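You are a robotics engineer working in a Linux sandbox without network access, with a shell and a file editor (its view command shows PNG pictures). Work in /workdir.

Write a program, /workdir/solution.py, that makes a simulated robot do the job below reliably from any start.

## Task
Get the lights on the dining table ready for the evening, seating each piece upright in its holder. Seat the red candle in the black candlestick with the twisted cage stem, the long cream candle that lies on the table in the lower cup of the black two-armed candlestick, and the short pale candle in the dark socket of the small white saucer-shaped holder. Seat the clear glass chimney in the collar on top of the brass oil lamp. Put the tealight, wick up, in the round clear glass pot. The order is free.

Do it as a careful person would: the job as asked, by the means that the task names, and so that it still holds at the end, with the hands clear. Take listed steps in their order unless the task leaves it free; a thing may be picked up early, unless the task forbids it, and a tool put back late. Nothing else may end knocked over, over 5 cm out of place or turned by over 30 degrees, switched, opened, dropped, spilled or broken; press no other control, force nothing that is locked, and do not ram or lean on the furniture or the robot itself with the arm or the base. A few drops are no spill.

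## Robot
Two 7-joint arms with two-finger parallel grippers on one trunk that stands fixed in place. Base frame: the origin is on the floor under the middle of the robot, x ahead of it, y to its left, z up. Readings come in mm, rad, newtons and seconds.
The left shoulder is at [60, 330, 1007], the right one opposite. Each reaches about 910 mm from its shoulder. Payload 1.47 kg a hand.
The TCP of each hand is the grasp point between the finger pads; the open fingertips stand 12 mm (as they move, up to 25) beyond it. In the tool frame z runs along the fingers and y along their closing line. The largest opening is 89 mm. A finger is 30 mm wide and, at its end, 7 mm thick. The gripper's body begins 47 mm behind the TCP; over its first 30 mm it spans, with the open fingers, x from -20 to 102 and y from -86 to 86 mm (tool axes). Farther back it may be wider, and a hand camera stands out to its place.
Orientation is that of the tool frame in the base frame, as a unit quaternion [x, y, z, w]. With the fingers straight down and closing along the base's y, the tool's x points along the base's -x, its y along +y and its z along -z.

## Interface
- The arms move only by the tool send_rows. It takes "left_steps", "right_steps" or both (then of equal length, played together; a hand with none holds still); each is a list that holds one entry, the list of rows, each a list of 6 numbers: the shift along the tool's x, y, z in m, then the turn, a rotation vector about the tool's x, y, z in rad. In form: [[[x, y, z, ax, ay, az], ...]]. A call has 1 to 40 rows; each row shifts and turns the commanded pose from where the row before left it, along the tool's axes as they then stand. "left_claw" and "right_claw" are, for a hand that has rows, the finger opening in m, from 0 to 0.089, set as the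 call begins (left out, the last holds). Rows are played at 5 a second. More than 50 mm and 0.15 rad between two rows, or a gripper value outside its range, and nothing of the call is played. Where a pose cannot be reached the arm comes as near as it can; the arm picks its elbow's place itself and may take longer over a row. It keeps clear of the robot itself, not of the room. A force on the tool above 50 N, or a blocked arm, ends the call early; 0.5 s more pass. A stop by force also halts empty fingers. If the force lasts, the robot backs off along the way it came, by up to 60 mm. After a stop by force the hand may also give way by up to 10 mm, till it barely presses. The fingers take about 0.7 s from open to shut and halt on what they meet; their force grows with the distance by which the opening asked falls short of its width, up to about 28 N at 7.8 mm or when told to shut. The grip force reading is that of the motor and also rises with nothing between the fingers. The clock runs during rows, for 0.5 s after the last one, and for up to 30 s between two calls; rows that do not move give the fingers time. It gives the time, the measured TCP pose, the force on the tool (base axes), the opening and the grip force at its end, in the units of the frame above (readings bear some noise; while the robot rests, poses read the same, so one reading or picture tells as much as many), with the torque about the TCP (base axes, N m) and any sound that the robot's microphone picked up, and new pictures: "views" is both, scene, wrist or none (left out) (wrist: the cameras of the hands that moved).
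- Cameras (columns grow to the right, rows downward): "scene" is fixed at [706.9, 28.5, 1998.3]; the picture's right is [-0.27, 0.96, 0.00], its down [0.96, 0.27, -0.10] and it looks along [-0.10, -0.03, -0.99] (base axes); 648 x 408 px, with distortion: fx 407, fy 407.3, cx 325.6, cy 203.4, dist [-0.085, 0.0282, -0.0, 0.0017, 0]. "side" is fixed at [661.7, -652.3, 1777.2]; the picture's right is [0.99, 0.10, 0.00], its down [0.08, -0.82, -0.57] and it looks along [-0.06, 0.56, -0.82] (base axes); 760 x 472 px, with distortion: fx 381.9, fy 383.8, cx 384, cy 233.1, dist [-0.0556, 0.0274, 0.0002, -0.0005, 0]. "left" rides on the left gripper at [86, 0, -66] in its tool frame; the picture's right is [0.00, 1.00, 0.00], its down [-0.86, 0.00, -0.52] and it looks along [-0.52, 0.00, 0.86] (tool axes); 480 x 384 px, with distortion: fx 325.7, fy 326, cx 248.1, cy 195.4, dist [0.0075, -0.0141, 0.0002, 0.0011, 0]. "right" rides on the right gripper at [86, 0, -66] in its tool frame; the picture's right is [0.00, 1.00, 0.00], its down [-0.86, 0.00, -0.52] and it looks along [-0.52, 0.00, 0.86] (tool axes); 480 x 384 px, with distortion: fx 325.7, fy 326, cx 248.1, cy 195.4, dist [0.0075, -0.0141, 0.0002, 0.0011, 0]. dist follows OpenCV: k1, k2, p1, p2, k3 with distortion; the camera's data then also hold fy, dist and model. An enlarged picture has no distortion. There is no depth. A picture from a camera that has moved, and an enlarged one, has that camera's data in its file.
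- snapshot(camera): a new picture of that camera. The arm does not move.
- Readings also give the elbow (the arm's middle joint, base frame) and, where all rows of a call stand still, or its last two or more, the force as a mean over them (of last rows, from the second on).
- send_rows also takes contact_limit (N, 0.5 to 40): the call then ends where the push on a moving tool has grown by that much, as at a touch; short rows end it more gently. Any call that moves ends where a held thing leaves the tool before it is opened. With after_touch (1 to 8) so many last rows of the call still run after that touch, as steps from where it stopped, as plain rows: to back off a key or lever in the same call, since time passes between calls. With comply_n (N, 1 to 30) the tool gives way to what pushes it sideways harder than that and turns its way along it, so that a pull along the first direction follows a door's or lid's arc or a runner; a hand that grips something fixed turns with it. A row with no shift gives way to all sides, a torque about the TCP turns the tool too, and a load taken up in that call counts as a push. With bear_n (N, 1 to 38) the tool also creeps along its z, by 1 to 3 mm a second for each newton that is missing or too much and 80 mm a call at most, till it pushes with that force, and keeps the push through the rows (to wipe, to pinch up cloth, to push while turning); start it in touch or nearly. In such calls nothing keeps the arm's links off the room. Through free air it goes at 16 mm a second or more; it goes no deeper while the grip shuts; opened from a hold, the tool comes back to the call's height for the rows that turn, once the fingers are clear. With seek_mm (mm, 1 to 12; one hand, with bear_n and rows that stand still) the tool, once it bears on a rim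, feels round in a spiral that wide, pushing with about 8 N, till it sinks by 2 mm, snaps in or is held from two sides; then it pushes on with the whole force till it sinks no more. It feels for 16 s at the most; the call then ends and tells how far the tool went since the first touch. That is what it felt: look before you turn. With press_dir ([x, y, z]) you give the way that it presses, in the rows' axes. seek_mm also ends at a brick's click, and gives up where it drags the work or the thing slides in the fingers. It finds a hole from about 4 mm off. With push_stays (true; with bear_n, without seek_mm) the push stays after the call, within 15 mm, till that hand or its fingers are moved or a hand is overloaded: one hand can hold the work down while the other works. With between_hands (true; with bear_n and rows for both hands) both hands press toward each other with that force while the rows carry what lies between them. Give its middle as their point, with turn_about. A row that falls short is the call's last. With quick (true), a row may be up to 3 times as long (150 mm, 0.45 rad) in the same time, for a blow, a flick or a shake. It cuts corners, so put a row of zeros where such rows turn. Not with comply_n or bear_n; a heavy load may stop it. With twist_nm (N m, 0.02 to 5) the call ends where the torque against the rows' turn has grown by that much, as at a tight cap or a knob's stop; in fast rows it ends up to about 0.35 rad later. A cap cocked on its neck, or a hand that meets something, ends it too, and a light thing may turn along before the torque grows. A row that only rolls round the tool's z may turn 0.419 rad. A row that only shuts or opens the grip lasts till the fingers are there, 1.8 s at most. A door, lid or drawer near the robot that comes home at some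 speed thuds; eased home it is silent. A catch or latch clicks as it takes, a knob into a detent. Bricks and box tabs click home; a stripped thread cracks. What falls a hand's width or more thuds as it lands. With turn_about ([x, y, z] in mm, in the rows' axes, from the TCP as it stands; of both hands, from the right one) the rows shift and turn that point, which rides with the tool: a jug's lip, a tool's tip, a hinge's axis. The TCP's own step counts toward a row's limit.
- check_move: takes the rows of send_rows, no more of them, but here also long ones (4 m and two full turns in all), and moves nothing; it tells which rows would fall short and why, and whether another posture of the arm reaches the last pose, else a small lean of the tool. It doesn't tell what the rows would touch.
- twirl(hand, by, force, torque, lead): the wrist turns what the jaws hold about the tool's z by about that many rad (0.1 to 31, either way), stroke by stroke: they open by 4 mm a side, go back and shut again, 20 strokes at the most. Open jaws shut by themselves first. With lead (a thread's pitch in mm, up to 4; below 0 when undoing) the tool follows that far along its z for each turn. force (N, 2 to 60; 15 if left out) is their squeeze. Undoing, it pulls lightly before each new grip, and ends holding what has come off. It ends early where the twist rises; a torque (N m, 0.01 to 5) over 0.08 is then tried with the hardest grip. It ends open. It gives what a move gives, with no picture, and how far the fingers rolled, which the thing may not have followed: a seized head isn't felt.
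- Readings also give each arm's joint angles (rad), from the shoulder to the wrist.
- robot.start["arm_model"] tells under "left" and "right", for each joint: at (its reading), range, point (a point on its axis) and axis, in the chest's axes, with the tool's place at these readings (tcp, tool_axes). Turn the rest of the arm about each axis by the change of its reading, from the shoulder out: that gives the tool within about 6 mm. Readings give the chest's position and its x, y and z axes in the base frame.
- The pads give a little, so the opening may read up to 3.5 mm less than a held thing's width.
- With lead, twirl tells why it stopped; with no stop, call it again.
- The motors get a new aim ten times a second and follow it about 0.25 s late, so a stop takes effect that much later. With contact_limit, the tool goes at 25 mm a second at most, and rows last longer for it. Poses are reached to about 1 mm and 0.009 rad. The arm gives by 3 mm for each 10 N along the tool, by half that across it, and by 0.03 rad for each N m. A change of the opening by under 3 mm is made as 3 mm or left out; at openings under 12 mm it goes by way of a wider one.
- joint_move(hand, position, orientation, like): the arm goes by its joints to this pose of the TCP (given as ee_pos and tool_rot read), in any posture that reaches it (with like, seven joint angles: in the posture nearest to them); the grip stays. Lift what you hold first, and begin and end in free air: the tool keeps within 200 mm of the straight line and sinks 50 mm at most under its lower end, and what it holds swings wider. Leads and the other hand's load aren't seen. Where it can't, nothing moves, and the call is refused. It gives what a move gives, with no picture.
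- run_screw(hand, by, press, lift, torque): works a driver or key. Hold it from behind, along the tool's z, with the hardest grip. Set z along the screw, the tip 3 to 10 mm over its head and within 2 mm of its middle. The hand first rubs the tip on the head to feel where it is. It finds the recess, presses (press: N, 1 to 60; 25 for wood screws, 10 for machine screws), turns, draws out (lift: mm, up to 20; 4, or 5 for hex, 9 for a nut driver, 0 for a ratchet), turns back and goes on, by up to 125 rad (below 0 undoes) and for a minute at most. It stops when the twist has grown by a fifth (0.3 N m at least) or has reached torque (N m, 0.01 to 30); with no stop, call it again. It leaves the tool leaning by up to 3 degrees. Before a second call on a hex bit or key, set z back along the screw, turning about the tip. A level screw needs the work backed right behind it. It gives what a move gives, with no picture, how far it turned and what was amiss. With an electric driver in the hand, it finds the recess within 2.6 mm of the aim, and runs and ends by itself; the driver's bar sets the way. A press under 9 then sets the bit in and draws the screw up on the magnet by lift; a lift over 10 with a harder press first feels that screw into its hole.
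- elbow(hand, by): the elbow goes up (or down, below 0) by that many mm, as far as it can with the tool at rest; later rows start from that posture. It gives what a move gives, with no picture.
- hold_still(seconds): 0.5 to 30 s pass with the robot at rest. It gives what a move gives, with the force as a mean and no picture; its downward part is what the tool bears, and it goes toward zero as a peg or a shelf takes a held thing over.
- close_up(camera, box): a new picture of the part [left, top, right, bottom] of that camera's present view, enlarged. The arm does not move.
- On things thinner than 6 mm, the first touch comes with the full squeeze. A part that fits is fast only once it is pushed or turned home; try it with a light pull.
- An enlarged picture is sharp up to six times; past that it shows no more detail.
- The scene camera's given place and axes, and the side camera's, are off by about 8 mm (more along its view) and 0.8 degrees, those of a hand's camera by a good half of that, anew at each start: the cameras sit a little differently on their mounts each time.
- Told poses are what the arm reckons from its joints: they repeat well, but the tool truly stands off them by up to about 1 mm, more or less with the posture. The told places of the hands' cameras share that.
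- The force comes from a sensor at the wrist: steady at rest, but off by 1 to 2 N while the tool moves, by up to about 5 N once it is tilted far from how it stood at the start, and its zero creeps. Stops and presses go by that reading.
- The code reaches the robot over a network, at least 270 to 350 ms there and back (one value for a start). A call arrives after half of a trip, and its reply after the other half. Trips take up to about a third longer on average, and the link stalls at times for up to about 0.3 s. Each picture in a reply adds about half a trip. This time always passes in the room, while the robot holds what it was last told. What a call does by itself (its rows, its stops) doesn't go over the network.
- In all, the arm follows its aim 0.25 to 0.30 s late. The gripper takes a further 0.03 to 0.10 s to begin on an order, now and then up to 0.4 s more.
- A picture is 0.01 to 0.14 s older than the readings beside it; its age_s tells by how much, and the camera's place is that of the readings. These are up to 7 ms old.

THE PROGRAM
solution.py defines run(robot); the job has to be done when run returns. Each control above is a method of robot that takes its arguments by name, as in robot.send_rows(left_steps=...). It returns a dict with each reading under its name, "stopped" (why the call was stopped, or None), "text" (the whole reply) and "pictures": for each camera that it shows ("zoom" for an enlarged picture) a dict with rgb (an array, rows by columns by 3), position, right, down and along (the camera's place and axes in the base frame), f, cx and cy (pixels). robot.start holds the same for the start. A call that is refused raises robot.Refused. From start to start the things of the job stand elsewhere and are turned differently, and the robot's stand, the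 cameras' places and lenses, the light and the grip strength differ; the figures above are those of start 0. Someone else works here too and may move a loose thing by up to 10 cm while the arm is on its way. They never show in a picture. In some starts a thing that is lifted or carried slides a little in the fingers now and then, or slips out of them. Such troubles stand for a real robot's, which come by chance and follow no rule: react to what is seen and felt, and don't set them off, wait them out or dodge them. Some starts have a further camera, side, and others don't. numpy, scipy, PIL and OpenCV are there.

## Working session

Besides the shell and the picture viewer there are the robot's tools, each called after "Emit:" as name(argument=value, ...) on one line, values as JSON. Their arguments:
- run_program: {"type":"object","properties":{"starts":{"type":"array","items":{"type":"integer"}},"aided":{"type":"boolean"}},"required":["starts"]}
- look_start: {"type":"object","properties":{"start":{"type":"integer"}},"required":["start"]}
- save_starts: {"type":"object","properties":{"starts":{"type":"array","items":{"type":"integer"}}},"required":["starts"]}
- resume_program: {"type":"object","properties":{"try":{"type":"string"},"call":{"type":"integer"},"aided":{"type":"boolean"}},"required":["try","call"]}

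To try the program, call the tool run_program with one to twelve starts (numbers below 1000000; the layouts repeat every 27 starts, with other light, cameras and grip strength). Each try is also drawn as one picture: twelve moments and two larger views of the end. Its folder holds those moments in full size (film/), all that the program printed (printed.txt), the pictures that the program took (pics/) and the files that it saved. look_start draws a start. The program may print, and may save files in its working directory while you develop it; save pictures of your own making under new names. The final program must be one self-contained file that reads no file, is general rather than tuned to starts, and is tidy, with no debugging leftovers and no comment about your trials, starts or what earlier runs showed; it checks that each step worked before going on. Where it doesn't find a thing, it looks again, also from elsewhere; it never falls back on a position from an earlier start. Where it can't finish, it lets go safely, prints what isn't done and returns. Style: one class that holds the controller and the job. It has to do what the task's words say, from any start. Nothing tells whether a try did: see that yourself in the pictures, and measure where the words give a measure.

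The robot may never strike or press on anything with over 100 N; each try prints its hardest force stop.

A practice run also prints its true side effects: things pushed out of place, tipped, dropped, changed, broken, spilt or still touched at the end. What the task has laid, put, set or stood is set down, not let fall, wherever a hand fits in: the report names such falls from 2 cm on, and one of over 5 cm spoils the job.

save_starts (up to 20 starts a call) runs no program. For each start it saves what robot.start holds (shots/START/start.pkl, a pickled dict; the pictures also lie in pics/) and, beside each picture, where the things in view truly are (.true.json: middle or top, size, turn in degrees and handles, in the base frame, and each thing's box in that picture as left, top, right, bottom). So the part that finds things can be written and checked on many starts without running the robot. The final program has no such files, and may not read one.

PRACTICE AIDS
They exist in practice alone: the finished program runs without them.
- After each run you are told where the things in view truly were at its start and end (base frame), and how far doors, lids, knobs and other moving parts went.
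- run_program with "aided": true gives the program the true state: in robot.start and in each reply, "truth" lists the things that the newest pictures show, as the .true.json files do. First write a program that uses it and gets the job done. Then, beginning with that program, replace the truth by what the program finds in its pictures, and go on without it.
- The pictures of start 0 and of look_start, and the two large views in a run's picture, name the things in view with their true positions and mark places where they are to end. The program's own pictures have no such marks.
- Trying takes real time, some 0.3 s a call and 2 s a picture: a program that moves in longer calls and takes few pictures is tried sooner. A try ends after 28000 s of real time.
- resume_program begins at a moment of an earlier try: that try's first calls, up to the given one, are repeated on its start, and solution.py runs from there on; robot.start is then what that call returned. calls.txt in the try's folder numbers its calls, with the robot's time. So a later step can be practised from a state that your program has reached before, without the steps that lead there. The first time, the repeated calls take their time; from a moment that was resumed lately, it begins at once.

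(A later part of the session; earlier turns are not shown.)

```bash
cd /workdir && cat src/0head.py src/3c_find.py
```

```text
"""Seat three candles, a lamp chimney and a tealight in their holders.

Lengths are in mm and in the base frame unless a name says otherwise. A thing's
pose is the middle of its foot and the direction of its axis, from foot to top.
"""
from contextlib import suppress
from itertools import product

import cv2
import numpy as np
from scipy.optimize import least_squares
from scipy.sparse.csgraph import dijkstra
from scipy.spatial.transform import Rotation

UP = np.array([0.0, 0.0, 1.0])
HANDS = ("left", "right")
OTHER = {"left": "right", "right": "left"}
MOST_SETBACKS = 6
PLAY = 17.0  # how much wider than a piece the fingers are opened round it
LIFT = 46.0  # how far a piece is lifted straight up from the table
SAG = 50.0  # how far a piece that is taken standing may slide down in the fingers unseen
PINCH_GAP = 26.0  # the opening of the fingers astride the pot's wall
POT_SHIFT = 30.0  # how far a pot that is out of reach may be brought nearer
POSE = ("foot", "axis", "way")
STANDING, LYING, UPTURNED = 1, 0, -1
REST = np.array([0.0, -0.55, 0.0, 1.35, 0.0, 1.75, 0.0])
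JOINT_WEIGHT = np.array([1.0, 1.2, 1.0, 1.0, 0.6, 0.6, 0.35])

# The hand camera's nominal place and axes (right, down, along) in the tool frame.
LENS = np.array([86.4, 0.0, -66.3])
LENS_AXES = np.array([[0.0, 1.0, 0.0], [-0.85599, 0.0, -0.517], [-0.517, 0.0, 0.85599]]).T
MOUNT_SPREAD = np.array([4.0, 4.0, 6.0, 0.006, 0.006, 0.006])
POSE_SPREAD = np.array([0.6, 0.6, 0.6, 0.0015, 0.0015, 0.0015])

# Each piece: its holder, length, largest radius and width where it is gripped; the ways in which it can rest,
# the likeliest first; and the height of its middle and the slope of its axis when it lies.
CANDLE = dict(radius=11.0, width=22.0, rests=(LYING, STANDING), lying=(11.0, 0.0))
PIECES = {
    "chimney": dict(holder="lamp", length=170.0, radius=35.0, width=46.0, rests=(STANDING, LYING), lying=(30.0, -0.12)),
    "short candle": dict(CANDLE, holder="saucer", length=130.0),
    "red candle": dict(CANDLE, holder="twisted stick", length=200.0),
    "cream candle": dict(CANDLE, holder="twin stick", length=200.0),
    "tealight": dict(holder="pot", length=15.0, radius=18.5, width=37.0, rests=(STANDING, UPTURNED, LYING),
                     lying=(18.5, 0.0)),
}

# Each holder: the heights of its seat and of the rim round it, and the upright
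# cylinders (radius, bottom, top) that enclose it.
HOLDERS = {
    "lamp": dict(seat=140.0, rim=152.0, bulk=[(57, 0, 113), (62, 113, 143), (36, 143, 167)]),
    "saucer": dict(seat=12.0, rim=36.5, bulk=[(80, 0, 44)]),
    "twisted stick": dict(seat=235.0, rim=252.5, bulk=[(71, 0, 25), (34, 25, 225), (57, 225, 253)]),
    "twin stick": dict(seat=246.0, rim=262.5, bulk=[(14, 25, 238), (43, 238, 263)]),
    "pot": dict(seat=8.0, rim=90.0, bulk=[(61, 0, 90)]),
}
TWIN_FOOT, TWIN_HIGH = 59.1, 94.9  # from the lower cup, along the stick's own direction

# Kinds of edge, and for each how the logarithm of (red, green, blue) steps from outside to inside,
# scaled so that a clear edge gives 1. Wax is a pale thing that may be seen against any background.
PALE, WAX, BRIGHT, METAL, GREY, MIRROR, RED, BLACK, DARK, BRASS, GLASS, THICK_GLASS, THROUGH_GLASS = range(13)
STEPS = np.array([(0, 0, 1.8), (0, 0, 1.8), (0, 2.2, 0), (-2.2, 0, 2.2), (-2.2, 0, 2.2), (2.2, 0, -2.2), (3, -3, 0),
                  (-2.5, 1.7, 0), (-4, 0, 0), (0, 0, 0), (-11, 0, 0), (-5, 0, 0), (11, 0, 0)], np.float32)

# The visible parts of each thing, as turned shapes: kind of edge, profile of (radius, height), offset from the axis.
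# A part without a kind only hides what is behind it.
SHAPES = {
    "saucer": [(PALE, [(55.2, 11)], 0), (DARK, [(15.6, 12), (15.6, 36.5)], 0)],
    "twisted stick": [(BLACK, [(56.5, 240.5)], 0), (BLACK, [(70, 1.5)], 0),
                      (None, [(8, 10), (30, 150), (8, 240)], 0)],
    "twin stick": [(BLACK, [(42.5, 250)], 0), (BLACK, [(68, 1.5)], TWIN_FOOT), (BLACK, [(42.5, 438)], TWIN_HIGH),
                   (None, [(6, 50), (6, 250)], 0), (None, [(6, 50), (6, 438)], TWIN_HIGH)],
    "lamp": [(DARK, [(54, 0), (54, 3)], 0), (DARK, [(52, 58), (56, 86), (40, 112)], 0),
             (BRASS, [(34.5, 135), (34.5, 152)], 0), (BRASS, [(31, 152)], 0), (BRASS, [(6.5, 145), (6.5, 162)], 0)],
    "red candle": [(RED, [(10.5, 0), (10.5, 200)], 0)],
    "cream candle": [(PALE, [(10.5, 0), (10.5, 200)], 0)],
    "short candle": [(PALE, [(10.8, 0.5), (10.8, 123), (8, 130)], 0)],
    "tealight": [(GREY, [(18, 0), (18, 15)], 0)],
    "pot": [(GLASS, [(48, 0), (60, 90)], 0)],
    "chimney": [(THICK_GLASS, [(26.5, 0), (26.5, 15), (35, 43), (18.5, 92), (18, 170)], 0)],
}
# The score from which a thing counts as found, in the order of looking: what is plain to see comes first.
CLEAR = {"saucer": 0.5, "twisted stick": 0.45, "twin stick": 0.45, "lamp": 0.42, "red candle": 0.6,
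         "cream candle": 0.75, "short candle": 0.75, "tealight": 0.6, "pot": 0.42, "chimney": 0.52}
# Further rims: kind, radius, height, the slopes of the faces below and above, and how many of them face the camera.
RIMS = {"pot": [(THROUGH_GLASS, 57.5, 90, 0.135, 0.135, 2), (THROUGH_GLASS, 45, 8, 0.135, 0.135, 0)],
        "chimney": [(THROUGH_GLASS, 17, 170, 0, 0, 2), (THROUGH_GLASS, 25.5, 0, 0, 0, 0)],
        "tealight": [(BRIGHT, 17, 15, -4, -4, 2), (METAL, 18, 0, 4, 4, 2), (MIRROR, 18, 0, 99, 0, 2)]}

# The slides of a long piece in the fingers that are looked for: down its axis, across it, and swung.
SLIDES = np.array(list(product(np.arange(-36, 57, 2), np.arange(-12, 13, 3), np.arange(-20, 21) * 0.03, [0], [0])))

# Survey views for the left hand, mirrored for the right: camera place, aim on the table, roll in degrees.
SURVEY = [((560, 180, 1350), (830, 200), 0), ((560, 120, 1160), (650, 140), -45), ((600, 330, 1160), (640, 330), 0),
          ((600, 340, 1160), (640, 350), 50), ((450, 380, 1130), (680, 310), 0)]
# How far those views are shifted for a first, second and third look.
SURVEY_SHIFTS = [(0, 0, 0), (70, -120, 50), (50, 100, 70)]
# Space that is kept out of until the things on the table have been found.
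UNSEEN = [[(480, -2000, 0), (2000, 2000, 960)], [(730, -2000, 0), (2000, 2000, 1230)]]


def unit(v):
    v = np.asarray(v, float)
    return v / np.maximum(np.linalg.norm(v, axis=-1, keepdims=True), 1e-9)


def turned(rotvec):
    return Rotation.from_rotvec(rotvec).as_matrix()


def heading(angle):
    return np.array([np.cos(angle), np.sin(angle), 0.0])


def tool_frame(z, x):
    z = unit(z)
    x = unit(x - z * np.dot(x, z))
    return np.column_stack([x, np.cross(z, x), z])


def rest_of(thing):
    rise = thing["axis"][2]
    return STANDING if rise > 0.7 else UPTURNED if rise < -0.7 else LYING


def hangs(name, thing):
    """Whether a piece is long and stands, so that it is gripped from the side and then hangs from the fingers."""
    return name != "tealight" and rest_of(thing) == STANDING


def fingertip(gap):
    """How far the fingertips stand beyond the TCP at this opening."""
    return np.interp(gap, [0, 22, 37, 54, 70, 89], [25.0, 25.0, 24.2, 22.0, 18.3, 12.0])


class TableLights:
    """The controller of the two arms and the job of seating the pieces."""

    def __init__(self, robot):
        self.robot = robot
        self.state = dict(robot.start)
        self.random = np.random.default_rng(0)
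        self.arms = {hand: self.read_arm(hand) for hand in HANDS}
        self.table = 760.0
        self.table_edge = 480.0
        self.things = {}
        self.held = {hand: None for hand in HANDS}
        self.bias = {hand: (np.zeros(3), np.eye(3)) for hand in HANDS}
        self.mounts = {camera: np.zeros(6) for camera in (*HANDS, "scene")}
        self.edges = {name: self.edge_points(name) for name in SHAPES}
        self.handled = set()
        self.seated = set()
        self.doubted = set(CLEAR)
        self.setbacks = dict.fromkeys(PIECES, 0)
        self.lenses = {camera: self.make_view(camera, robot.start["pictures"][camera]) for camera in self.mounts}

    # ---------------------------------------------------------------- outlines

    @staticmethod
    def edge_points(name):
        """A table of the points that may lie on a thing's outline.

        Columns: radius, height, angle, the slopes of the faces below and above, how many of those two must
        face the camera, the offset of the part, and its kind. A row with -1 faces lies on a side, and its
        angle tells which.
        """
        rows, flat = [], 30.0

        def add_ring(kind, radius, height, below, above, faces, offset=0):
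            count = int(np.clip(radius, 14, 48))
            rows.extend((radius, height, 2 * np.pi * (k + 0.5) / count, below, above, faces, offset, kind)
                        for k in range(count))

        for kind, profile, offset in (part for part in SHAPES[name] if part[0] is not None):
            slopes = [(r1 - r0) / (z1 - z0) for (r0, z0), (r1, z1) in zip(profile, profile[1:])]
            for (radius, height), below, above in zip(profile, [flat] + slopes, slopes + [-flat]):
                if below > above:
                    add_ring(kind, radius, height, below, above, 1, offset)
            for a, b, slope in zip(profile, profile[1:], slopes):
                count = int((b[1] - a[1]) / 6)
                rows.extend((*(np.array(a) + (k + 0.5) / count * np.subtract(b, a)), side, slope, slope, -1,
                             offset, kind) for k in range(count) for side in (1, -1))
        for rim in RIMS.get(name, []):
            add_ring(*rim)
        return np.array(rows)

    @staticmethod
    def outline(view, edges, feet, axes, ways):
        """For rows of poses: each edge point, its outward direction across the view, and whether it is an edge."""
        radius, height, angle, below, above, faces, offset = edges[:, :7].T
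        axis = axes[:, None]
        base = feet[:, None] + offset[:, None] * ways[:, None]
        to_camera = view["at"] - base
        level = (to_camera * axis).sum(2)
        to_camera = to_camera - level[..., None] * axis
        distance = np.linalg.norm(to_camera, axis=2) + 1e-6
        toward = to_camera / distance[..., None]
        beside = np.cross(axis, toward)
        level = level - height
        graze = (radius + below * level) / distance
        side = faces < 0
        angle = np.where(side, angle * np.arccos(graze.clip(-1, 1)), angle)
        cos, sin = np.cos(angle)[..., None], np.sin(angle)[..., None]
        radial = cos * toward + sin * beside
        points = base + height[:, None] * axis + radius[:, None] * radial
        facing = sum(distance * cos[..., 0] - radius - slope * level > 0 for slope in (below, above))
        rise = sum(slope / np.hypot(1, slope) for slope in (below, above)) * (faces == 1)
        spread = sum(1 / np.hypot(1, slope) for slope in (below, above))
        tangent = np.where(side[:, None], axis + below[:, None] * radial, cos * beside - sin * toward)
        across = unit(np.cross(tangent, points - view["at"]))
        across *= np.sign((across * (spread[:, None] * radial - rise[:, None] * axis)).sum(2, keepdims=True))
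        valid = np.where(side, np.abs(graze) < 0.98, facing == faces)
        if np.any(edges[:, 7] == THICK_GLASS):
            girth, waist = edges[radius.argmax(), :2]
            part = (height - waist) / np.where(np.abs(level) < 1, 1, -level)
            crossing = (1 - part[..., None]) * radius[:, None] * radial + (part * distance)[..., None] * toward
            valid &= (edges[:, 7] == THROUGH_GLASS) | (radius == girth) | (np.linalg.norm(crossing, axis=2) > girth)
        return points, across, valid

    def carried(self, hand, pose=None):
        """A hand's load as a thing in the base frame."""
        (tcp, axes), load = pose or self.pose(hand), self.held[hand]
        return dict(foot=tcp + axes @ load["foot"], axis=axes @ load["axis"], way=UP)

    def usable(self, view, name, at=None, behind=None):
        """The part of a view that is not taken up by the robot or by another thing, nearer than a point if given."""
        taken = view["hidden"].copy()
        depth = np.inf if at is None else np.linalg.norm(at - view["at"]) + 30
        for other, thing in {**self.things, **view["loads"]}.items():
            if other in (name, behind, "pot", "chimney"):
                continue
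            frame = tool_frame(thing["axis"], thing["axis"][[1, 2, 0]] + [0.3, 0, 0])
            for _, profile, offset in SHAPES[other]:
                rings = np.vstack([self.ring(16) * (radius + 1.5) + height * UP for radius, height in profile])
                points = thing["foot"] + offset * thing["way"] + rings @ frame.T
                if np.linalg.norm(points - view["at"], axis=1).min() < depth:
                    self.paint(view, taken, points)
        return 1 - taken.astype(np.float32)

    @staticmethod
    def evidence(inside, step, kinds):
        """How well the colours inside edges, and their steps from outside, agree with these kinds of edge."""
        agreement = (step * STEPS[kinds.astype(int)]).sum(-1)
        if np.any(kinds >= GLASS):
            tinted = np.maximum(np.abs(step[..., 0] - step[..., 1]) / 0.16, np.abs(step[..., 0]) / 0.8)
            return agreement * (3 - 2 * tinted).clip(0, 1)
        if np.any(kinds == WAX):
            pale = np.minimum((inside[..., 1] - inside[..., 0] + 0.24) / 0.1, (inside[..., 1] - 4) / 0.3)
            return agreement + pale.clip(0, 1) * np.maximum(4 * np.linalg.norm(step, axis=-1) - agreement, 0)
        if np.any(kinds == METAL):
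            return agreement * np.where(kinds == METAL, (3 - 4 * step[..., 1]).clip(0, 1), 1)
        if np.any(kinds == BRASS):
            return np.where(kinds == BRASS, 2.5 * np.linalg.norm(step, axis=-1), agreement)
        return agreement

    def score(self, views, masks, edges, feet, axes, ways, width):
        """For rows of poses, how clearly the views show this outline (1 at best), and how many outlines they see."""
        total, count, full = np.zeros((3, len(feet)))
        for view, mask in zip(views, masks):
            ends = self.project(view, feet + axes * np.percentile(edges[:, 1], [0, 50, 100])[:, None, None])
            near = np.flatnonzero((np.abs(ends / mask.shape[::-1] - 0.5) < 0.7).all(2).any(0))
            for part in np.array_split(near, len(near) // 2000 + 1) if len(near) else []:
                points, across, valid = self.outline(view, edges, feet[part], axes[part], ways[part])
                inner, outer = (self.project(view, points + sign * width * across) for sign in (-1, 1))
                seen = valid & (self.sample(mask, inner) + self.sample(mask, outer) > 1.99)
                inside, outside = self.sample(view["log"], inner), self.sample(view["log"], outer)
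                total[part] += (self.evidence(inside, inside - outside, edges[:, 7]).clip(-1, 1) * seen).sum(1)
                count[part] += seen.sum(1)
                full[part] = np.maximum(full[part], valid.sum(1))
        return total / np.maximum(count, 0.45 * full * len(views) ** 0.5 + 1), count / np.maximum(full, 1)

    def nearest_edges(self, view, pixels, normals, kinds, reach):
        """The clearest edge along each normal within reach, and its strength."""
        offsets = np.arange(-reach - 1.5, reach + 1.6, 0.5)
        profile = self.sample(view["rgb"], pixels[:, None] + offsets[:, None] * normals[:, None]) + 6
        level = np.sqrt(profile.min(1, keepdims=True) * profile.max(1, keepdims=True))
        strength = self.evidence(np.log(profile[:, :-4]), (profile[:, :-4] - profile[:, 4:]) / level, kinds[:, None])
        offsets = offsets[2:-2]
        peaks = (strength[:, 1:-1] >= strength[:, :-2]) & (strength[:, 1:-1] >= strength[:, 2:])
        best = (peaks * (np.tanh(strength / 2) * np.exp(-0.5 * (offsets / reach) ** 2))[:, 1:-1]).argmax(1) + 1
        before, peak, after = (strength[np.arange(len(best)), best + k] for k in (-1, 0, 1))
        shift = offsets[best] + 0.25 * ((after - before) / np.maximum(2 * peak - before - after, 1e-6)).clip(-1, 1)
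        return pixels + shift[:, None] * normals, np.where((peak >= before) & (peak >= after), peak, 0)

    def fit(self, views, parts, spread, hand=None, reaches=(5, 2.5, 1.2, 1.2)):
        """Adjust poses to the edges in the views, in the frame of this hand's camera if a hand is named.

        Each part is (edge table, masks, build), where build turns a vector of adjustments, each expected
        within its spread, into (foot, axis, way, swell). Each view may also be a little out of place.
        Gives the adjustments, for each part the share of its outline that was found, and the views put right.
        """
        count = len(spread)
        slack = [0.25 if view["camera"] == hand else 2.5 if hand else 0.8 for view in views]
        spread = np.r_[spread, np.repeat(slack, 3)]

        def trace(k, edges, build, x):
            foot, axis, way, swell = build(x[:count] * spread[:count])
            foot = foot + slack[k] * x[count + 3 * k:count + 3 * k + 3]
            swollen = edges + np.eye(edges.shape[1])[0] * swell
            points, across, valid = self.outline(views[k], swollen, foot[None], axis[None], way[None])
            pixels = self.project(views[k], points[0])
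            return pixels, self.project(views[k], points[0] + across[0]) - pixels, valid[0]

        x, shares = np.zeros(len(spread)), np.zeros(len(parts))
        for reach in reaches:
            errors, slopes, owners, expected = [], [], [], np.ones(len(parts))
            for (p, (edges, masks, build)), k in product(enumerate(parts), range(len(views))):
                pixels, normals, valid = trace(k, edges, build, x)
                valid &= self.sample(masks[k], pixels + normals) + self.sample(masks[k], pixels - normals) > 1.99
                if valid.sum() < 6:
                    continue
                expected[p] += valid.sum()
                scale, normals = np.median(np.linalg.norm(normals[valid], axis=1)), unit(normals)
                found, strength = self.nearest_edges(views[k], pixels, normals, edges[:, 7], max(2, reach * scale))
                valid &= strength > 0.2
                weights = normals * np.sqrt(strength.clip(0, 1))[:, None] / np.hypot(0.4, 0.3 * scale)
                rows = np.zeros((len(pixels), len(x)))
                for i in (*range(count), *range(count + 3 * k, count + 3 * k + 3)):
                    moved = trace(k, edges, build, x + 1e-3 * np.eye(len(x))[i])[0]
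                    rows[:, i] = ((moved - pixels) * weights).sum(1) / 1e-3
                errors.append(((pixels - found) * weights).sum(1)[valid])
                slopes.append(rows[valid])
                owners += [p] * valid.sum()
            if len(owners) < 10:
                return np.zeros(count), np.zeros(len(parts)), views
            errors, slopes, change = np.concatenate(errors), np.vstack(slopes), np.zeros(len(x))
            for loose in np.geomspace(1.5 * reach, 1, 8):
                weight = 0.3 / (1 + ((errors + slopes @ change) / loose) ** 2)
                change = -np.linalg.solve(slopes.T * weight @ slopes + np.eye(len(x)), slopes.T * weight @ errors + x)
            x = x + change
            shares = np.bincount(owners, np.abs(errors + slopes @ change) < 2, len(parts)) / expected
        x = x * spread
        return x[:count], shares, [dict(view, at=view["at"] - shift)
                                   for view, shift in zip(views, x[count:].reshape(-1, 3))]

    # ---------------------------------------------------------------- finding things

    @staticmethod
    def resting(name, places, angles, rest):
        """Feet, axes and directions of a thing that rests with its middle over these table points."""
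        ways = np.column_stack([np.cos(angles), np.sin(angles), 0 * angles])
        half = PIECES.get(name, {}).get("length", 0) / 2
        height, slope = PIECES[name]["lying"] if rest == LYING else (half, rest)
        axes = unit(ways * (rest == LYING) + slope * UP)
        return places + height * UP - half * axes, axes, ways

    @staticmethod
    def middle(name, thing):
        return thing["foot"] + PIECES.get(name, {}).get("length", 0) / 2 * thing["axis"]

    def search(self, name, views, low, high, rest):
        """The best-looking place of a thing on the table within a rectangle: (score, thing)."""
        edges, masks, lying = self.resting_edges(name, rest), [self.usable(view, name) for view in views], rest == LYING

        def rate(places, angles, edges, width):
            return self.score(views, masks, edges, *self.resting(name, places, angles, rest), width)[0]

        places = self.table_points(np.maximum(low, (self.table_edge, -2000)), high, 6).reshape(-1, 3)
        for other in self.things:
            for x, y, radius, bottom, _ in self.cylinders(other) if other != name else []:
                if bottom < self.table + 5:
                    apart = radius if name == "tealight" else min(radius, 50) + 4
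                    places = places[np.hypot(places[:, 0] - x, places[:, 1] - y) > apart]
        if not len(places):
            return 0.0, None
        angles = np.zeros(len(places))
        if lying or name == "twin stick":
            core, period = edges[edges[:, 6] == 0], np.pi if "candle" in name else 2 * np.pi
            if lying:
                core = core[np.abs(core[:, 1] - PIECES[name]["length"] / 2) < 40][::3]
            tried = np.arange(0, period, np.pi / 14) if lying else [0]
            first = np.max([rate(places, angles + angle, core, 4) for angle in tried], 0)
            places = places[np.argsort(-first)[:150 if lying else 40]]
            turns = np.arange(0, period, np.pi / 36)
            places, angles = np.repeat(places, len(turns), 0), np.tile(turns, len(places))
        scores = rate(places, angles, edges[::3] if len(edges) > 60 else edges, 4)
        picks = []
        for _ in range(6):
            picks.append(scores.argmax())
            scores[np.linalg.norm(places - places[picks[-1]], axis=1) < 15] = -1
        steps = np.arange(-4.5, 5, 1.5)
        nudges = np.array(list(product(steps, steps, (-0.03, 0, 0.03) if lying else (0,))))
        places = (places[picks][:, None] + nudges * [1, 1, 0]).reshape(-1, 3)
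        angles = (angles[picks][:, None] + nudges[:, 2]).ravel()
        scores = rate(places, angles, edges, 2)
        best = scores.argmax()
        return scores[best], dict(zip(POSE, (part[best] for part in self.resting(name, places, angles, rest))))

    def nudged(self, name, thing, shift, turn):
        """A thing shifted, and turned about its middle."""
        axis, way = thing["axis"] @ turned(turn).T, thing["way"] @ turned(turn).T
        return dict(foot=self.middle(name, thing) + shift - self.middle(name, dict(foot=0, axis=axis)),
                    axis=axis, way=way)

    def refine(self, name, thing, views, hand=None, loose=False):
        """A thing's pose adjusted to the views, flat on the table unless loose: (score, outlines seen, thing)."""
        def build(x):
            return *self.nudged(name, thing, x[:3], x[3:6]).values(), x[6]

        masks = [self.usable(view, name, thing["foot"]) for view in views]
        spread = [6, 6, 4, 0.08, 0.08, 0.08, 0.2] if loose else [6, 6, 1, 1e-5, 1e-5, 0.06, 0.2]
        x, _, views = self.fit(views, [(self.visible_edges(name, thing), masks, build)], spread, hand)
        rating = self.rate(name, self.nudged(name, thing, x[:3], x[3:6]), views)
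        if not loose:
            x[2:5] = 0
        return *rating, self.nudged(name, thing, x[:3], x[3:6])

    def in_holder(self, name, thing):
        """Whether a piece's foot is within the rim of its holder."""
        holder = PIECES.get(name, {}).get("holder")
        if holder not in self.things:
            return False
        offset = thing["foot"] - self.things[holder]["foot"]
        return (np.hypot(*offset[:2]) < (45 if holder == "pot" else 10)
                and HOLDERS[holder]["seat"] - 8 < offset[2] < HOLDERS[holder]["rim"])

    def resting_edges(self, name, rest):
        """A thing's edge table. The tealight's upright faces mirror the table, so its edges depend on how it rests."""
        edges = self.edges[name]
        return edges[np.isin(edges[:, 7], (GREY, MIRROR)) == (rest == LYING)] if name == "tealight" else edges

    def raised_edges(self, name):
        """The edge table of a long piece that is not seen against the table."""
        edges = self.edges[name].copy()
        edges[edges[:, 7] == PALE, 7] = WAX
        return edges

    def visible_edges(self, name, thing):
        """A thing's edge table without what its holder hides."""
        if name == "tealight" or not self.in_holder(name, thing):
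            return self.resting_edges(name, rest_of(thing))
        return self.raised_edges(name)[self.edges[name][:, 1] > 25]

    def rate(self, name, thing, views):
        """How clearly the views show a thing in this pose, and how many of its outlines they see."""
        masks = [self.usable(view, name, thing["foot"]) for view in views]
        return np.ravel(self.score(views, masks, self.visible_edges(name, thing),
                                   *(thing[key][None] for key in POSE), 2))

    def wick_contrast(self, name, end, outward, views):
        """How clearly the views show a thin line that stands out from this end of a candle."""
        contrasts = [0.0]
        for view in views:
            across = unit(np.cross(outward, view["at"] - end))
            points = end + np.arange(2, 6.1, 0.5)[:, None, None] * outward + np.arange(-5, 5.1, 0.5)[:, None] * across
            pixels = self.project(view, points)
            if self.sample(self.usable(view, name, end), pixels).min() > 0.99:
                shade = self.sample(view["log"], pixels)
                left, right = shade[:, 6:-6] - shade[:, :-12], shade[:, 6:-6] - shade[:, 12:]
                ridge = np.maximum(np.minimum(left, right), np.minimum(-left, -right))
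                contrasts.append(np.median(ridge, 0).max())
        return np.mean(sorted(contrasts)[-2:])

    def wick_forward(self, name, thing, views):
        """The candle with its axis toward its wick, or None where the views do not tell."""
        top = thing["foot"] + PIECES[name]["length"] * thing["axis"]
        ahead = self.wick_contrast(name, top, thing["axis"], views)
        behind = self.wick_contrast(name, thing["foot"], -thing["axis"], views)
        if abs(ahead - behind) < 0.06 + 0.5 * min(ahead, behind):
            return None
        return thing if ahead > behind else dict(foot=top, axis=-thing["axis"], way=-thing["way"])

    def find(self, name, views, around=None, hand=None):
        """Look for a thing on the table, everywhere or around a point: (score, thing), or (0, None)."""
        low, high = (self.table_edge, -600), (self.table_edge + 500, 560)
        if around is not None:
            low, high = around[:2] - 125, around[:2] + 125
        found = [(0.0, None)]
        for rest in PIECES.get(name, {}).get("rests", (STANDING,)):
            score, thing = self.search(name, views, low, high, rest)
            if score > CLEAR[name]:
                found.append(self.refine(name, thing, views, hand)[::2])
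                if found[-1][0] > CLEAR[name] + 0.15:
                    break
        return max((pair for pair in found if pair[0] > CLEAR[name] or not pair[1]), key=lambda pair: pair[0])

    def put(self, name, thing):
        """Note a thing's pose; a piece that is seated in it goes along."""
        for piece in self.seated:
            if PIECES[piece]["holder"] == name and name in self.things:
                self.things[piece]["foot"] = self.things[piece]["foot"] + thing["foot"] - self.things[name]["foot"]
        self.things[name] = thing
        self.doubted.discard(name)

    def relocate(self, name, views, hand=None):
        """Bring a thing's pose up to date; gives whether it has been moved."""
        old = self.things[name]
        score, seen, thing = self.refine(name, old, views, hand, loose=self.off_table(name, old))
        if score < 0.9 or "candle" in name:
            other_score, other = self.find(name, views, self.middle(name, old), hand)
            apart = other and np.linalg.norm(self.middle(name, other) - self.middle(name, old)) > 16
            if other_score > score + (0.08 if apart else 0.25):
                score, thing = other_score, self.orient(name, other, views)
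        if thing is None or score < 0.22 * min(seen, 1):
            if all(view["camera"] != "scene" for view in views):
                return self.relocate(name, views + self.overview(), hand)
            self.doubted.add(name)
            raise RuntimeError(f"the {name} is no longer where it was")
        self.put(name, thing)
        return (np.linalg.norm(thing["foot"] - old["foot"]) > 8
                or np.linalg.norm(thing["axis"] - old["axis"]) > 0.12)

    def off_table(self, name, thing):
        """Whether a piece rests on something else than the bare table."""
        if name not in PIECES:
            return False
        height = PIECES[name]["lying"][0] if rest_of(thing) == LYING else PIECES[name]["length"] / 2
        return abs(self.middle(name, thing)[2] - self.table - height) > 3

    def orient(self, name, thing, views):
        """A lying candle with its axis toward its wick, with a closer look if need be; None if that fails."""
        if not thing or "candle" not in name or rest_of(thing) != LYING:
            return thing
        ends = [thing["foot"] + along * thing["axis"] + corner
                for along in (0, PIECES[name]["length"]) for corner in 25 * self.ring(4)]
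        return (self.wick_forward(name, thing, views)
                or self.wick_forward(name, thing, [self.photograph("scene", ends)]))
```

```bash
cd /workdir && cat src/3d_survey.py src/5job.py
```

```text
    # ---------------------------------------------------------------- looking

    def camera_pose(self, at, aim, down):
        """The tool pose that puts the hand's camera there, looking at a point, with the picture's down that way."""
        along, down, right = tool_frame(np.subtract(aim, at), down).T[[2, 0, 1]]
        axes = np.column_stack([-right, down, along]) @ LENS_AXES.T
        return at - axes @ LENS, axes

    def overview(self):
        """Two enlarged views of the table from the scene camera."""
        return [self.photograph("scene", [(x, y, self.table) for x in (470, 1020) for y in span])
                for span in ((-620, 60), (-120, 560))]

    def survey(self, shift):
        """Views of the whole work area from the empty hands and from above."""
        views = []
        hands = [hand for hand in HANDS if not self.held[hand]]
        for hand in hands:
            self.park(hand)
        for hand in hands:
            side = 1 if hand == "left" else -1
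            self.set_fingers(hand, 89)
            for at, aim, roll in SURVEY:
                pose = self.camera_pose(np.add(at, shift) * (1, side, 1),
                                        (*np.add(aim, shift[:2]) * (1, side), self.table),
                                        -heading(side * np.radians(roll)))
                joints, cost = self.postures(hand, [pose])
                if np.isfinite(cost[0]):
                    self.travel(hand, joints[0])
                    views.append(self.photograph(hand))
            self.park(hand)
        return views + self.overview()

    def look_around(self, wanted):
        """Survey the table, from other places again while one of these things is not found."""
        for shift in SURVEY_SHIFTS:
            views = self.survey(shift)
            if not self.handled:
                views = self.calibrate(views)
                self.table_edge = self.find_table_edge(views)
            self.watch(views)
            for name in (name for name in CLEAR if name in self.doubted):
                thing = self.orient(name, self.find(name, views)[1], views)
                if not thing and name in self.handled:
                    thing = self.find_in_holder(name, views)
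                if thing:
                    self.put(name, thing)
                    self.judge(name)
            if self.doubted.isdisjoint(wanted):
                break

    def find_in_holder(self, name, views, hand=None):
        """A piece's pose in its holder, or None if the views do not show it there."""
        if PIECES.get(name, {}).get("holder") not in self.things:
            return None
        seat, length = self.seat_of(name), PIECES[name]["length"]
        steps = np.array(list(product(np.arange(-33, 34, 3.0), repeat=2))) @ np.eye(3)[:2]
        feet, axes = np.tile(seat, (len(steps), 1)), unit(UP + steps * 1.5 / length * (name != "tealight"))
        if name == "tealight":
            feet += steps
        guess = dict(foot=seat, axis=UP, way=UP)
        masks = [self.usable(view, name, seat) for view in views]
        scores = self.score(views, masks, self.visible_edges(name, guess), feet, axes, axes, 4)[0]
        best = (scores - np.minimum(2 * np.hypot(*axes[:, :2].T), 0.15)).argmax()
        score, seen, thing = self.refine(name, dict(guess, foot=feet[best], axis=axes[best]), views, hand, loose=True)
        self.debug = score, seen, thing
        return thing if score > 0.3 and seen > 0.5 and self.in_holder(name, thing) else None

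    def judge(self, name):
        """Count a piece as seated only while it is known to stand upright in its holder."""
        thing = self.things[name]
        if self.in_holder(name, thing) and thing["axis"][2] > np.cos(np.radians(15 if name == "tealight" else 8)):
            self.seated.add(name)
        else:
            self.seated.discard(name)

    def watch(self, views):
        """Follow up any thing that the views show to have left its place."""
        for name in self.standing(*self.seated, *self.doubted):
            score, seen = self.rate(name, self.things[name], views)
            if seen > 0.5 and score < 0.7 * CLEAR[name]:
                other_score, other = self.find(name, views, self.middle(name, self.things[name]))
                if other_score > score + 0.25 and (other := self.orient(name, other, views)):
                    self.put(name, other)

    def slid(self, hand, slides):
        """The foot and axis of a hand's load for rows of slides in the fingers.

        A slide is a shift down the load's axis, a shift across it and a swing about the closing line, which the
        pads allow, and then a shift along that line and a swing against the pads, which they hardly do.
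        """
        piece, (tcp, axes) = self.carried(hand), self.pose(hand)
        reach, across = (tcp - piece["foot"]) @ piece["axis"], np.cross(axes[:, 1], piece["axis"])
        down, aside, swing, shift, rock = np.split(slides, 5, -1)
        axis = piece["axis"] @ turned(swing * axes[:, 1] + rock * across).swapaxes(-1, -2)
        return piece["foot"] + reach * piece["axis"] + aside * across + shift * axes[:, 1] - (reach + down) * axis, axis

    def rate_slides(self, hand, slides, views, widths):
        """How well the views show a hand's load after each of these slides, with a discount for large ones."""
        name, (feet, axes) = self.held[hand]["name"], self.slid(hand, slides)
        masks = [self.usable(view, name, self.pose(hand)[0], PIECES[name]["holder"]) for view in views]
        scores = [self.score([view], [mask], self.raised_edges(name), feet, axes, axes, width)[0]
                  for view, mask, width in zip(views, masks, widths)]
        return np.mean(scores, 0) - 0.05 * np.minimum(np.linalg.norm(slides[:, :3] / (8, 6, 0.1), axis=1), 2)

    def measure(self, hand, views):
        """Find how the load sits in the fingers and where its holder is; gives whether both were seen.

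        The views are the hand's own and one from the side.
        """
        name = self.held[hand]["name"]
        holder = PIECES[name]["holder"]
        edges, stand, top = self.raised_edges(name), self.things[holder], self.edges[holder]
        top = top[np.abs(top[:, 1] - HOLDERS[holder]["seat"]) < 40]
        masks = [self.usable(view, name, self.pose(hand)[0], holder) for view in views]
        holder_masks = [self.usable(view, holder, self.seat_of(name)) for view in views]
        scores = self.rate_slides(hand, SLIDES, views, (1.0, 2.5))
        guess, results = np.zeros(5), []
        for _ in range(4):
            parts = [(edges, masks, lambda x, guess=guess: (*self.slid(hand, guess + x[:5]), UP, x[5])),
                     (top, holder_masks, lambda x: (stand["foot"] + x[6:9], UP, stand["way"], x[9]))]
            x, shares, righted = self.fit(views, parts, [4, 4, 0.04, 0.3, 0.004, 0.2, 3, 3, 2, 0.1], hand)
            slide = guess + x[:5]
            results.append((self.rate_slides(hand, slide[None], righted, (0.7, 1.5))[0], shares[1], slide, x[6:9]))
            scores[np.linalg.norm((SLIDES - guess)[:, :3] / (5, 5, 0.08), axis=1) < 1] = -1
            guess = SLIDES[scores.argmax()]
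        score, share, slide, shift = max(results, key=lambda result: result[0])
        self.debug = results, score, share, slide, shift
        if score < 0.25 or share < 0.2:
            return False
        (tcp, axes), (foot, axis) = self.pose(hand), self.slid(hand, slide)
        self.held[hand].update(foot=axes.T @ (foot - tcp), axis=axes.T @ axis, sag=0.0)
        self.put(holder, dict(stand, foot=stand["foot"] + shift))
        return True

    # ---------------------------------------------------------------- the job

    def take(self, name, hand, style, joints):
        """Grip a piece and lift it; gives False, with the hand clear, if the piece has been moved meanwhile."""
        def grasp():
            return self.grasp(name, self.things[name], style)

        width = PIECES[name]["width"]
        self.set_fingers(hand, width + PLAY)
        self.travel_to(hand, self.hover(name, self.things[name], grasp()), joints)
        views = self.overview()
        self.watch(views)
        if self.relocate(name, [self.photograph(hand), *views], hand):
            return False
        self.glide_freely(hand, self.hover(name, self.things[name], grasp(), 0.45))
        if self.relocate(name, [self.photograph(hand)], hand):
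            self.withdraw(hand)
            return False
        self.glide_freely(hand, self.hover(name, self.things[name], grasp(), 0.1), row=5)
        if self.glide(hand, grasp(), row=1.5, contact_limit=4):
            if np.linalg.norm(self.pose(hand)[0] - grasp()[0]) > 6:
                raise RuntimeError(f"the fingers were stopped short of the {name}")
            self.shift(hand, [(2.5 * UP, 2.5)])
        self.set_fingers(hand, 0)
        if not 0.7 * width < self.gap(hand) < width + 8:
            self.set_fingers(hand, width + PLAY)
            self.doubted.add(name)
            raise RuntimeError(f"the fingers did not get the {name}")
        load = self.load_in(name, self.things[name], self.pose(hand))
        self.held[hand] = dict(load, foot=load["foot"] * (1, 0, 1), axis=unit(load["axis"] * (1, 0, 1)),
                               width=self.gap(hand))
        self.handled.add(name)
        self.shift(hand, [(6 * UP, 3), ((LIFT - 6 + load["sag"]) * UP, 10)])
        return True

    def release(self, hand, thing):
        """Open the fingers on a load that rests in this pose, and draw them away."""
        load, self.held[hand] = self.held[hand], None
        name = load["name"]
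        self.things[name] = thing
        self.set_fingers(hand, load["width"] + (8 if name == "tealight" else PLAY))
        tcp, axes = self.pose(hand)
        away = UP if name == "tealight" or rest_of(thing) == LYING else -axes[:, 2]
        self.shift(hand, [(20 * away, 5), (75 * away, 12)])

    def lay_down(self, hand):
        """Put the load on a free part of the table."""
        load = self.held[hand]
        plan = self.plan_rest(hand, load, self.joints(hand))
        if not plan:
            raise RuntimeError(f"there is no place to put the {load['name']} down")
        _, thing, (tcp, axes), joints = plan
        self.travel_to(hand, (tcp + (LIFT + load["sag"]) * UP, axes), joints)
        if self.shift(hand, [((10 - LIFT - load["sag"]) * UP, 4), (-15 * UP, 1.5)], contact_limit=3):
            self.shift(hand, [(1.5 * UP, 1.5)])
        self.release(hand, thing)

    def lower(self, hand):
        """Lower the load till it or the hand bears on something; gives how far its foot then is over its seat."""
        name = self.held[hand]["name"]
        height = self.carried(hand)["foot"][2] - self.seat_of(name)[2]
        quick = max(height - 45, 0)
        if not self.shift(hand, [(-quick * UP, 4), ((quick - height - 9) * UP, 1.5)], contact_limit=3):
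            self.shift(hand, [((height + 9) * UP, 5)], contact_limit=8)
            raise RuntimeError(f"the {name} meets no seat")
        return self.carried(hand)["foot"][2] - self.seat_of(name)[2]

    def side_view(self, hand, name):
        """An enlarged view from a hand of a holder's top and the space over it."""
        return self.photograph(hand, [self.seat_of(name) + height * UP + corner
                                      for height in (-15, PIECES[name]["length"] + 55) for corner in 70 * self.ring(8)])

    def line_up(self, hand, angle):
        """Bring a long piece upright just over its socket, by eye; gives the tool's pose for that."""
        load = self.held[hand]
        name = load["name"]
        for _ in range(5):
            if not self.measure(hand, [self.photograph(hand), self.side_view(OTHER[hand], name)]):
                raise RuntimeError(f"the {name} and its holder are not seen together")
            tcp, axes = self.over_rim(load, angle, 14 if name == "chimney" else 8)
            off = self.carried(hand)["foot"] - self.carried(hand, (tcp, axes))["foot"]
            if np.hypot(*off[:2]) < 3.5 and abs(off[2]) < 5 and self.carried(hand)["axis"][2] > 0.9993:
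                return tcp, axes
            if off[2] < 0:
                self.shift(hand, [(-off[2] * UP, 5)], contact_limit=8)
            self.glide_freely(hand, (tcp + 12 * UP * (np.hypot(*off[:2]) > 15), axes), row=5)
        raise RuntimeError(f"the {name} does not line up with its holder")

    def insert(self, hand, angle):
        """Lower a long piece to its seat, trying again a little aside where it meets the rim."""
        load = self.held[hand]
        holder, way = HOLDERS[PIECES[load["name"]]["holder"]], heading(angle)
        for ahead, aside in ((0, 0), (0, 0), (1, 0), (-1, 0), (0, 1), (0, -1)):
            tcp, axes = self.line_up(hand, angle)
            self.glide_freely(hand, (tcp + 2 * (ahead * way + aside * np.cross(UP, way)), axes), row=2)
            if self.lower(hand) < 0.55 * (holder["rim"] - holder["seat"]):
                return
            self.shift(hand, [(max(self.over_rim(load, angle, 8)[0][2] - self.pose(hand)[0][2], 4) * UP, 3)])
        raise RuntimeError(f"the {load['name']} does not go into its holder")

    def seat(self, hand):
        """Seat the load in its holder and see that it stands there; leaves it held if the holder has moved."""
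        load, watcher = self.held[hand], OTHER[hand]
        name = load["name"]
        holder = PIECES[name]["holder"]
        plan = self.plan_seating(hand, load, self.joints(hand))
        if not plan:
            self.setbacks[name] += 1
            self.lay_down(hand)
            return
        _, angle, joints = plan
        self.travel_to(hand, self.before_rim(load, angle), joints)
        views = self.overview()
        self.watch(views)
        if self.relocate(holder, [self.photograph(hand), *views], hand):
            return
        self.glide_freely(hand, self.over_rim(load, angle, 28 + load["sag"]))
        if name == "tealight":
            if self.relocate(holder, [self.photograph(hand)], hand):
                return
            self.glide_freely(hand, self.over_rim(load, angle, 10))
            if self.lower(hand) > 45:
                raise RuntimeError("the hand does not get deep enough into the pot")
        else:
            self.travel(watcher, self.plan_watching(hand, angle))
            self.insert(hand, angle)
        self.shift(hand, [((2 if name == "tealight" else 1) * UP, 1)])
        self.release(hand, dict(foot=self.seat_of(name), axis=UP, way=UP))
        others = self.overview() if name == "tealight" else [self.side_view(watcher, name)]
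        self.confirm(name, [self.photograph(hand), *others], hand)

    def confirm(self, name, views, hand):
        """See that a piece stands upright in its holder."""
        thing = self.find_in_holder(name, views, hand)
        if not thing:
            self.doubted.add(name)
            raise RuntimeError(f"the {name} is not seen in its holder")
        self.put(name, thing)
        self.judge(name)
        if name not in self.seated:
            raise RuntimeError(f"the {name} leans in its holder")

    def withdraw(self, hand):
        """Draw a hand that is close to something back to where there is room."""
        tcp, axes = self.pose(hand)
        if self.clearance(hand, self.joints(hand))[0] > 25:
            return
        ends = [(tcp + 80 * unit(way), axes) for way in (UP, UP - axes[:, 2], -axes[:, 2])]
        joints, cost = self.inverse(hand, *map(np.array, zip(*ends)), [self.joints(hand)] * len(ends))
        room = np.where(np.isfinite(cost), self.clearance(hand, joints), -np.inf)
        self.glide(hand, ends[0 if self.held[hand] else room.argmax()], row=5, contact_limit=8)

    def draw_pot(self):
        """Take the pot by its wall and set it down a little nearer, so that a hand can reach deep into it."""
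        plan = self.plan_drawing()
        if not plan:
            raise RuntimeError("the pot cannot be brought nearer")
        _, hand, style, joints, shift = plan
        self.set_fingers(hand, PINCH_GAP)
        tcp, axes = self.pinch(*style)
        self.travel_to(hand, (tcp + 60 * UP, axes), joints)
        if self.relocate("pot", [self.photograph(hand), *self.overview()], hand):
            return
        self.glide_freely(hand, self.pinch(*style), row=3)
        self.set_fingers(hand, 0)
        self.handled.add("pot")
        tcp, pot = self.pose(hand)[0], self.things["pot"]
        self.shift(hand, [(6 * UP, 2), (shift, 4)], contact_limit=12)
        self.shift(hand, [((tcp - self.pose(hand)[0]) * UP, 1.5)])
        self.put("pot", dict(pot, foot=pot["foot"] + (self.pose(hand)[0] - tcp) * (1, 1, 0)))
        self.set_fingers(hand, PINCH_GAP)
        self.shift(hand, [(60 * UP, 6)])
        self.relocate("pot", [self.photograph(hand), *self.overview()], hand)

    def pick_up(self, name):
        """Take a piece so that it can be seated, or else move it to where it can be taken so."""
        for hand in HANDS:
            self.park(hand)
        self.watch(self.overview())
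        thing = self.things[name]
        upset = name == "tealight" and rest_of(thing) != STANDING
        plan, relay = None if upset else self.plan_direct(name, thing), None
        if not plan or (plan[0] > 4 and rest_of(thing) == LYING):
            relay = self.plan_relay(name, thing)
            if relay and plan and relay[0] > plan[0] - 1:
                relay = None
        if plan or relay:
            _, hand, style, joints = relay or plan
            if self.take(name, hand, style, joints) and relay:
                self.setbacks[name] += 1
                self.lay_down(hand)
        elif name == "tealight" and "pot" not in self.handled and not self.can_seat(name):
            self.draw_pot()
        else:
            self.setbacks[name] += MOST_SETBACKS // 2
            raise RuntimeError(f"no hand can take the {name} and seat it")

    def step(self, name):
        """Bring one piece a step nearer to its seat."""
        wanted = {name, PIECES[name]["holder"]}
        hand = next((hand for hand, load in self.held.items() if load), None)
        if hand and self.held[hand]["name"] != name:
            self.lay_down(hand)
        elif self.doubted & wanted:
            self.look_around(wanted)
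            if self.doubted & wanted:
                self.setbacks[name] = MOST_SETBACKS
                raise RuntimeError("not found: " + ", ".join(self.doubted & wanted))
        elif hand:
            self.park(OTHER[hand])
            self.seat(hand)
        else:
            self.pick_up(name)

    def attempt(self, action, *arguments):
        """Carry out an action; gives False, with the hands drawn back, if it goes wrong."""
        try:
            action(*arguments)
            return True
        except RuntimeError as trouble:
            print("Setback:", trouble)
        for hand in HANDS:
            with suppress(RuntimeError):
                self.withdraw(hand)
        return False

    def let_go(self):
        """Put down whatever is still held, and take both hands clear."""
        for hand in HANDS:
            for _ in range(4):
                if self.held[hand]:
                    self.attempt(self.park, OTHER[hand])
                    self.attempt(self.lay_down, hand)
        for hand in HANDS:
            self.attempt(self.park, hand)

    def run(self):
        if self.attempt(self.look_around, CLEAR):
            for _ in range(2):
                for name in PIECES:
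                    self.setbacks[name] = 0
                    for _ in range(4 * MOST_SETBACKS):
                        if name not in self.seated and self.setbacks[name] < MOST_SETBACKS:
                            if not self.attempt(self.step, name):
                                self.setbacks[name] += 1
        self.let_go()
        left = [name for name in PIECES if name not in self.seated]
        print("Not seated: " + ", ".join(left) if left else "All five pieces are seated.")


def run(robot):
    TableLights(robot).run()
```

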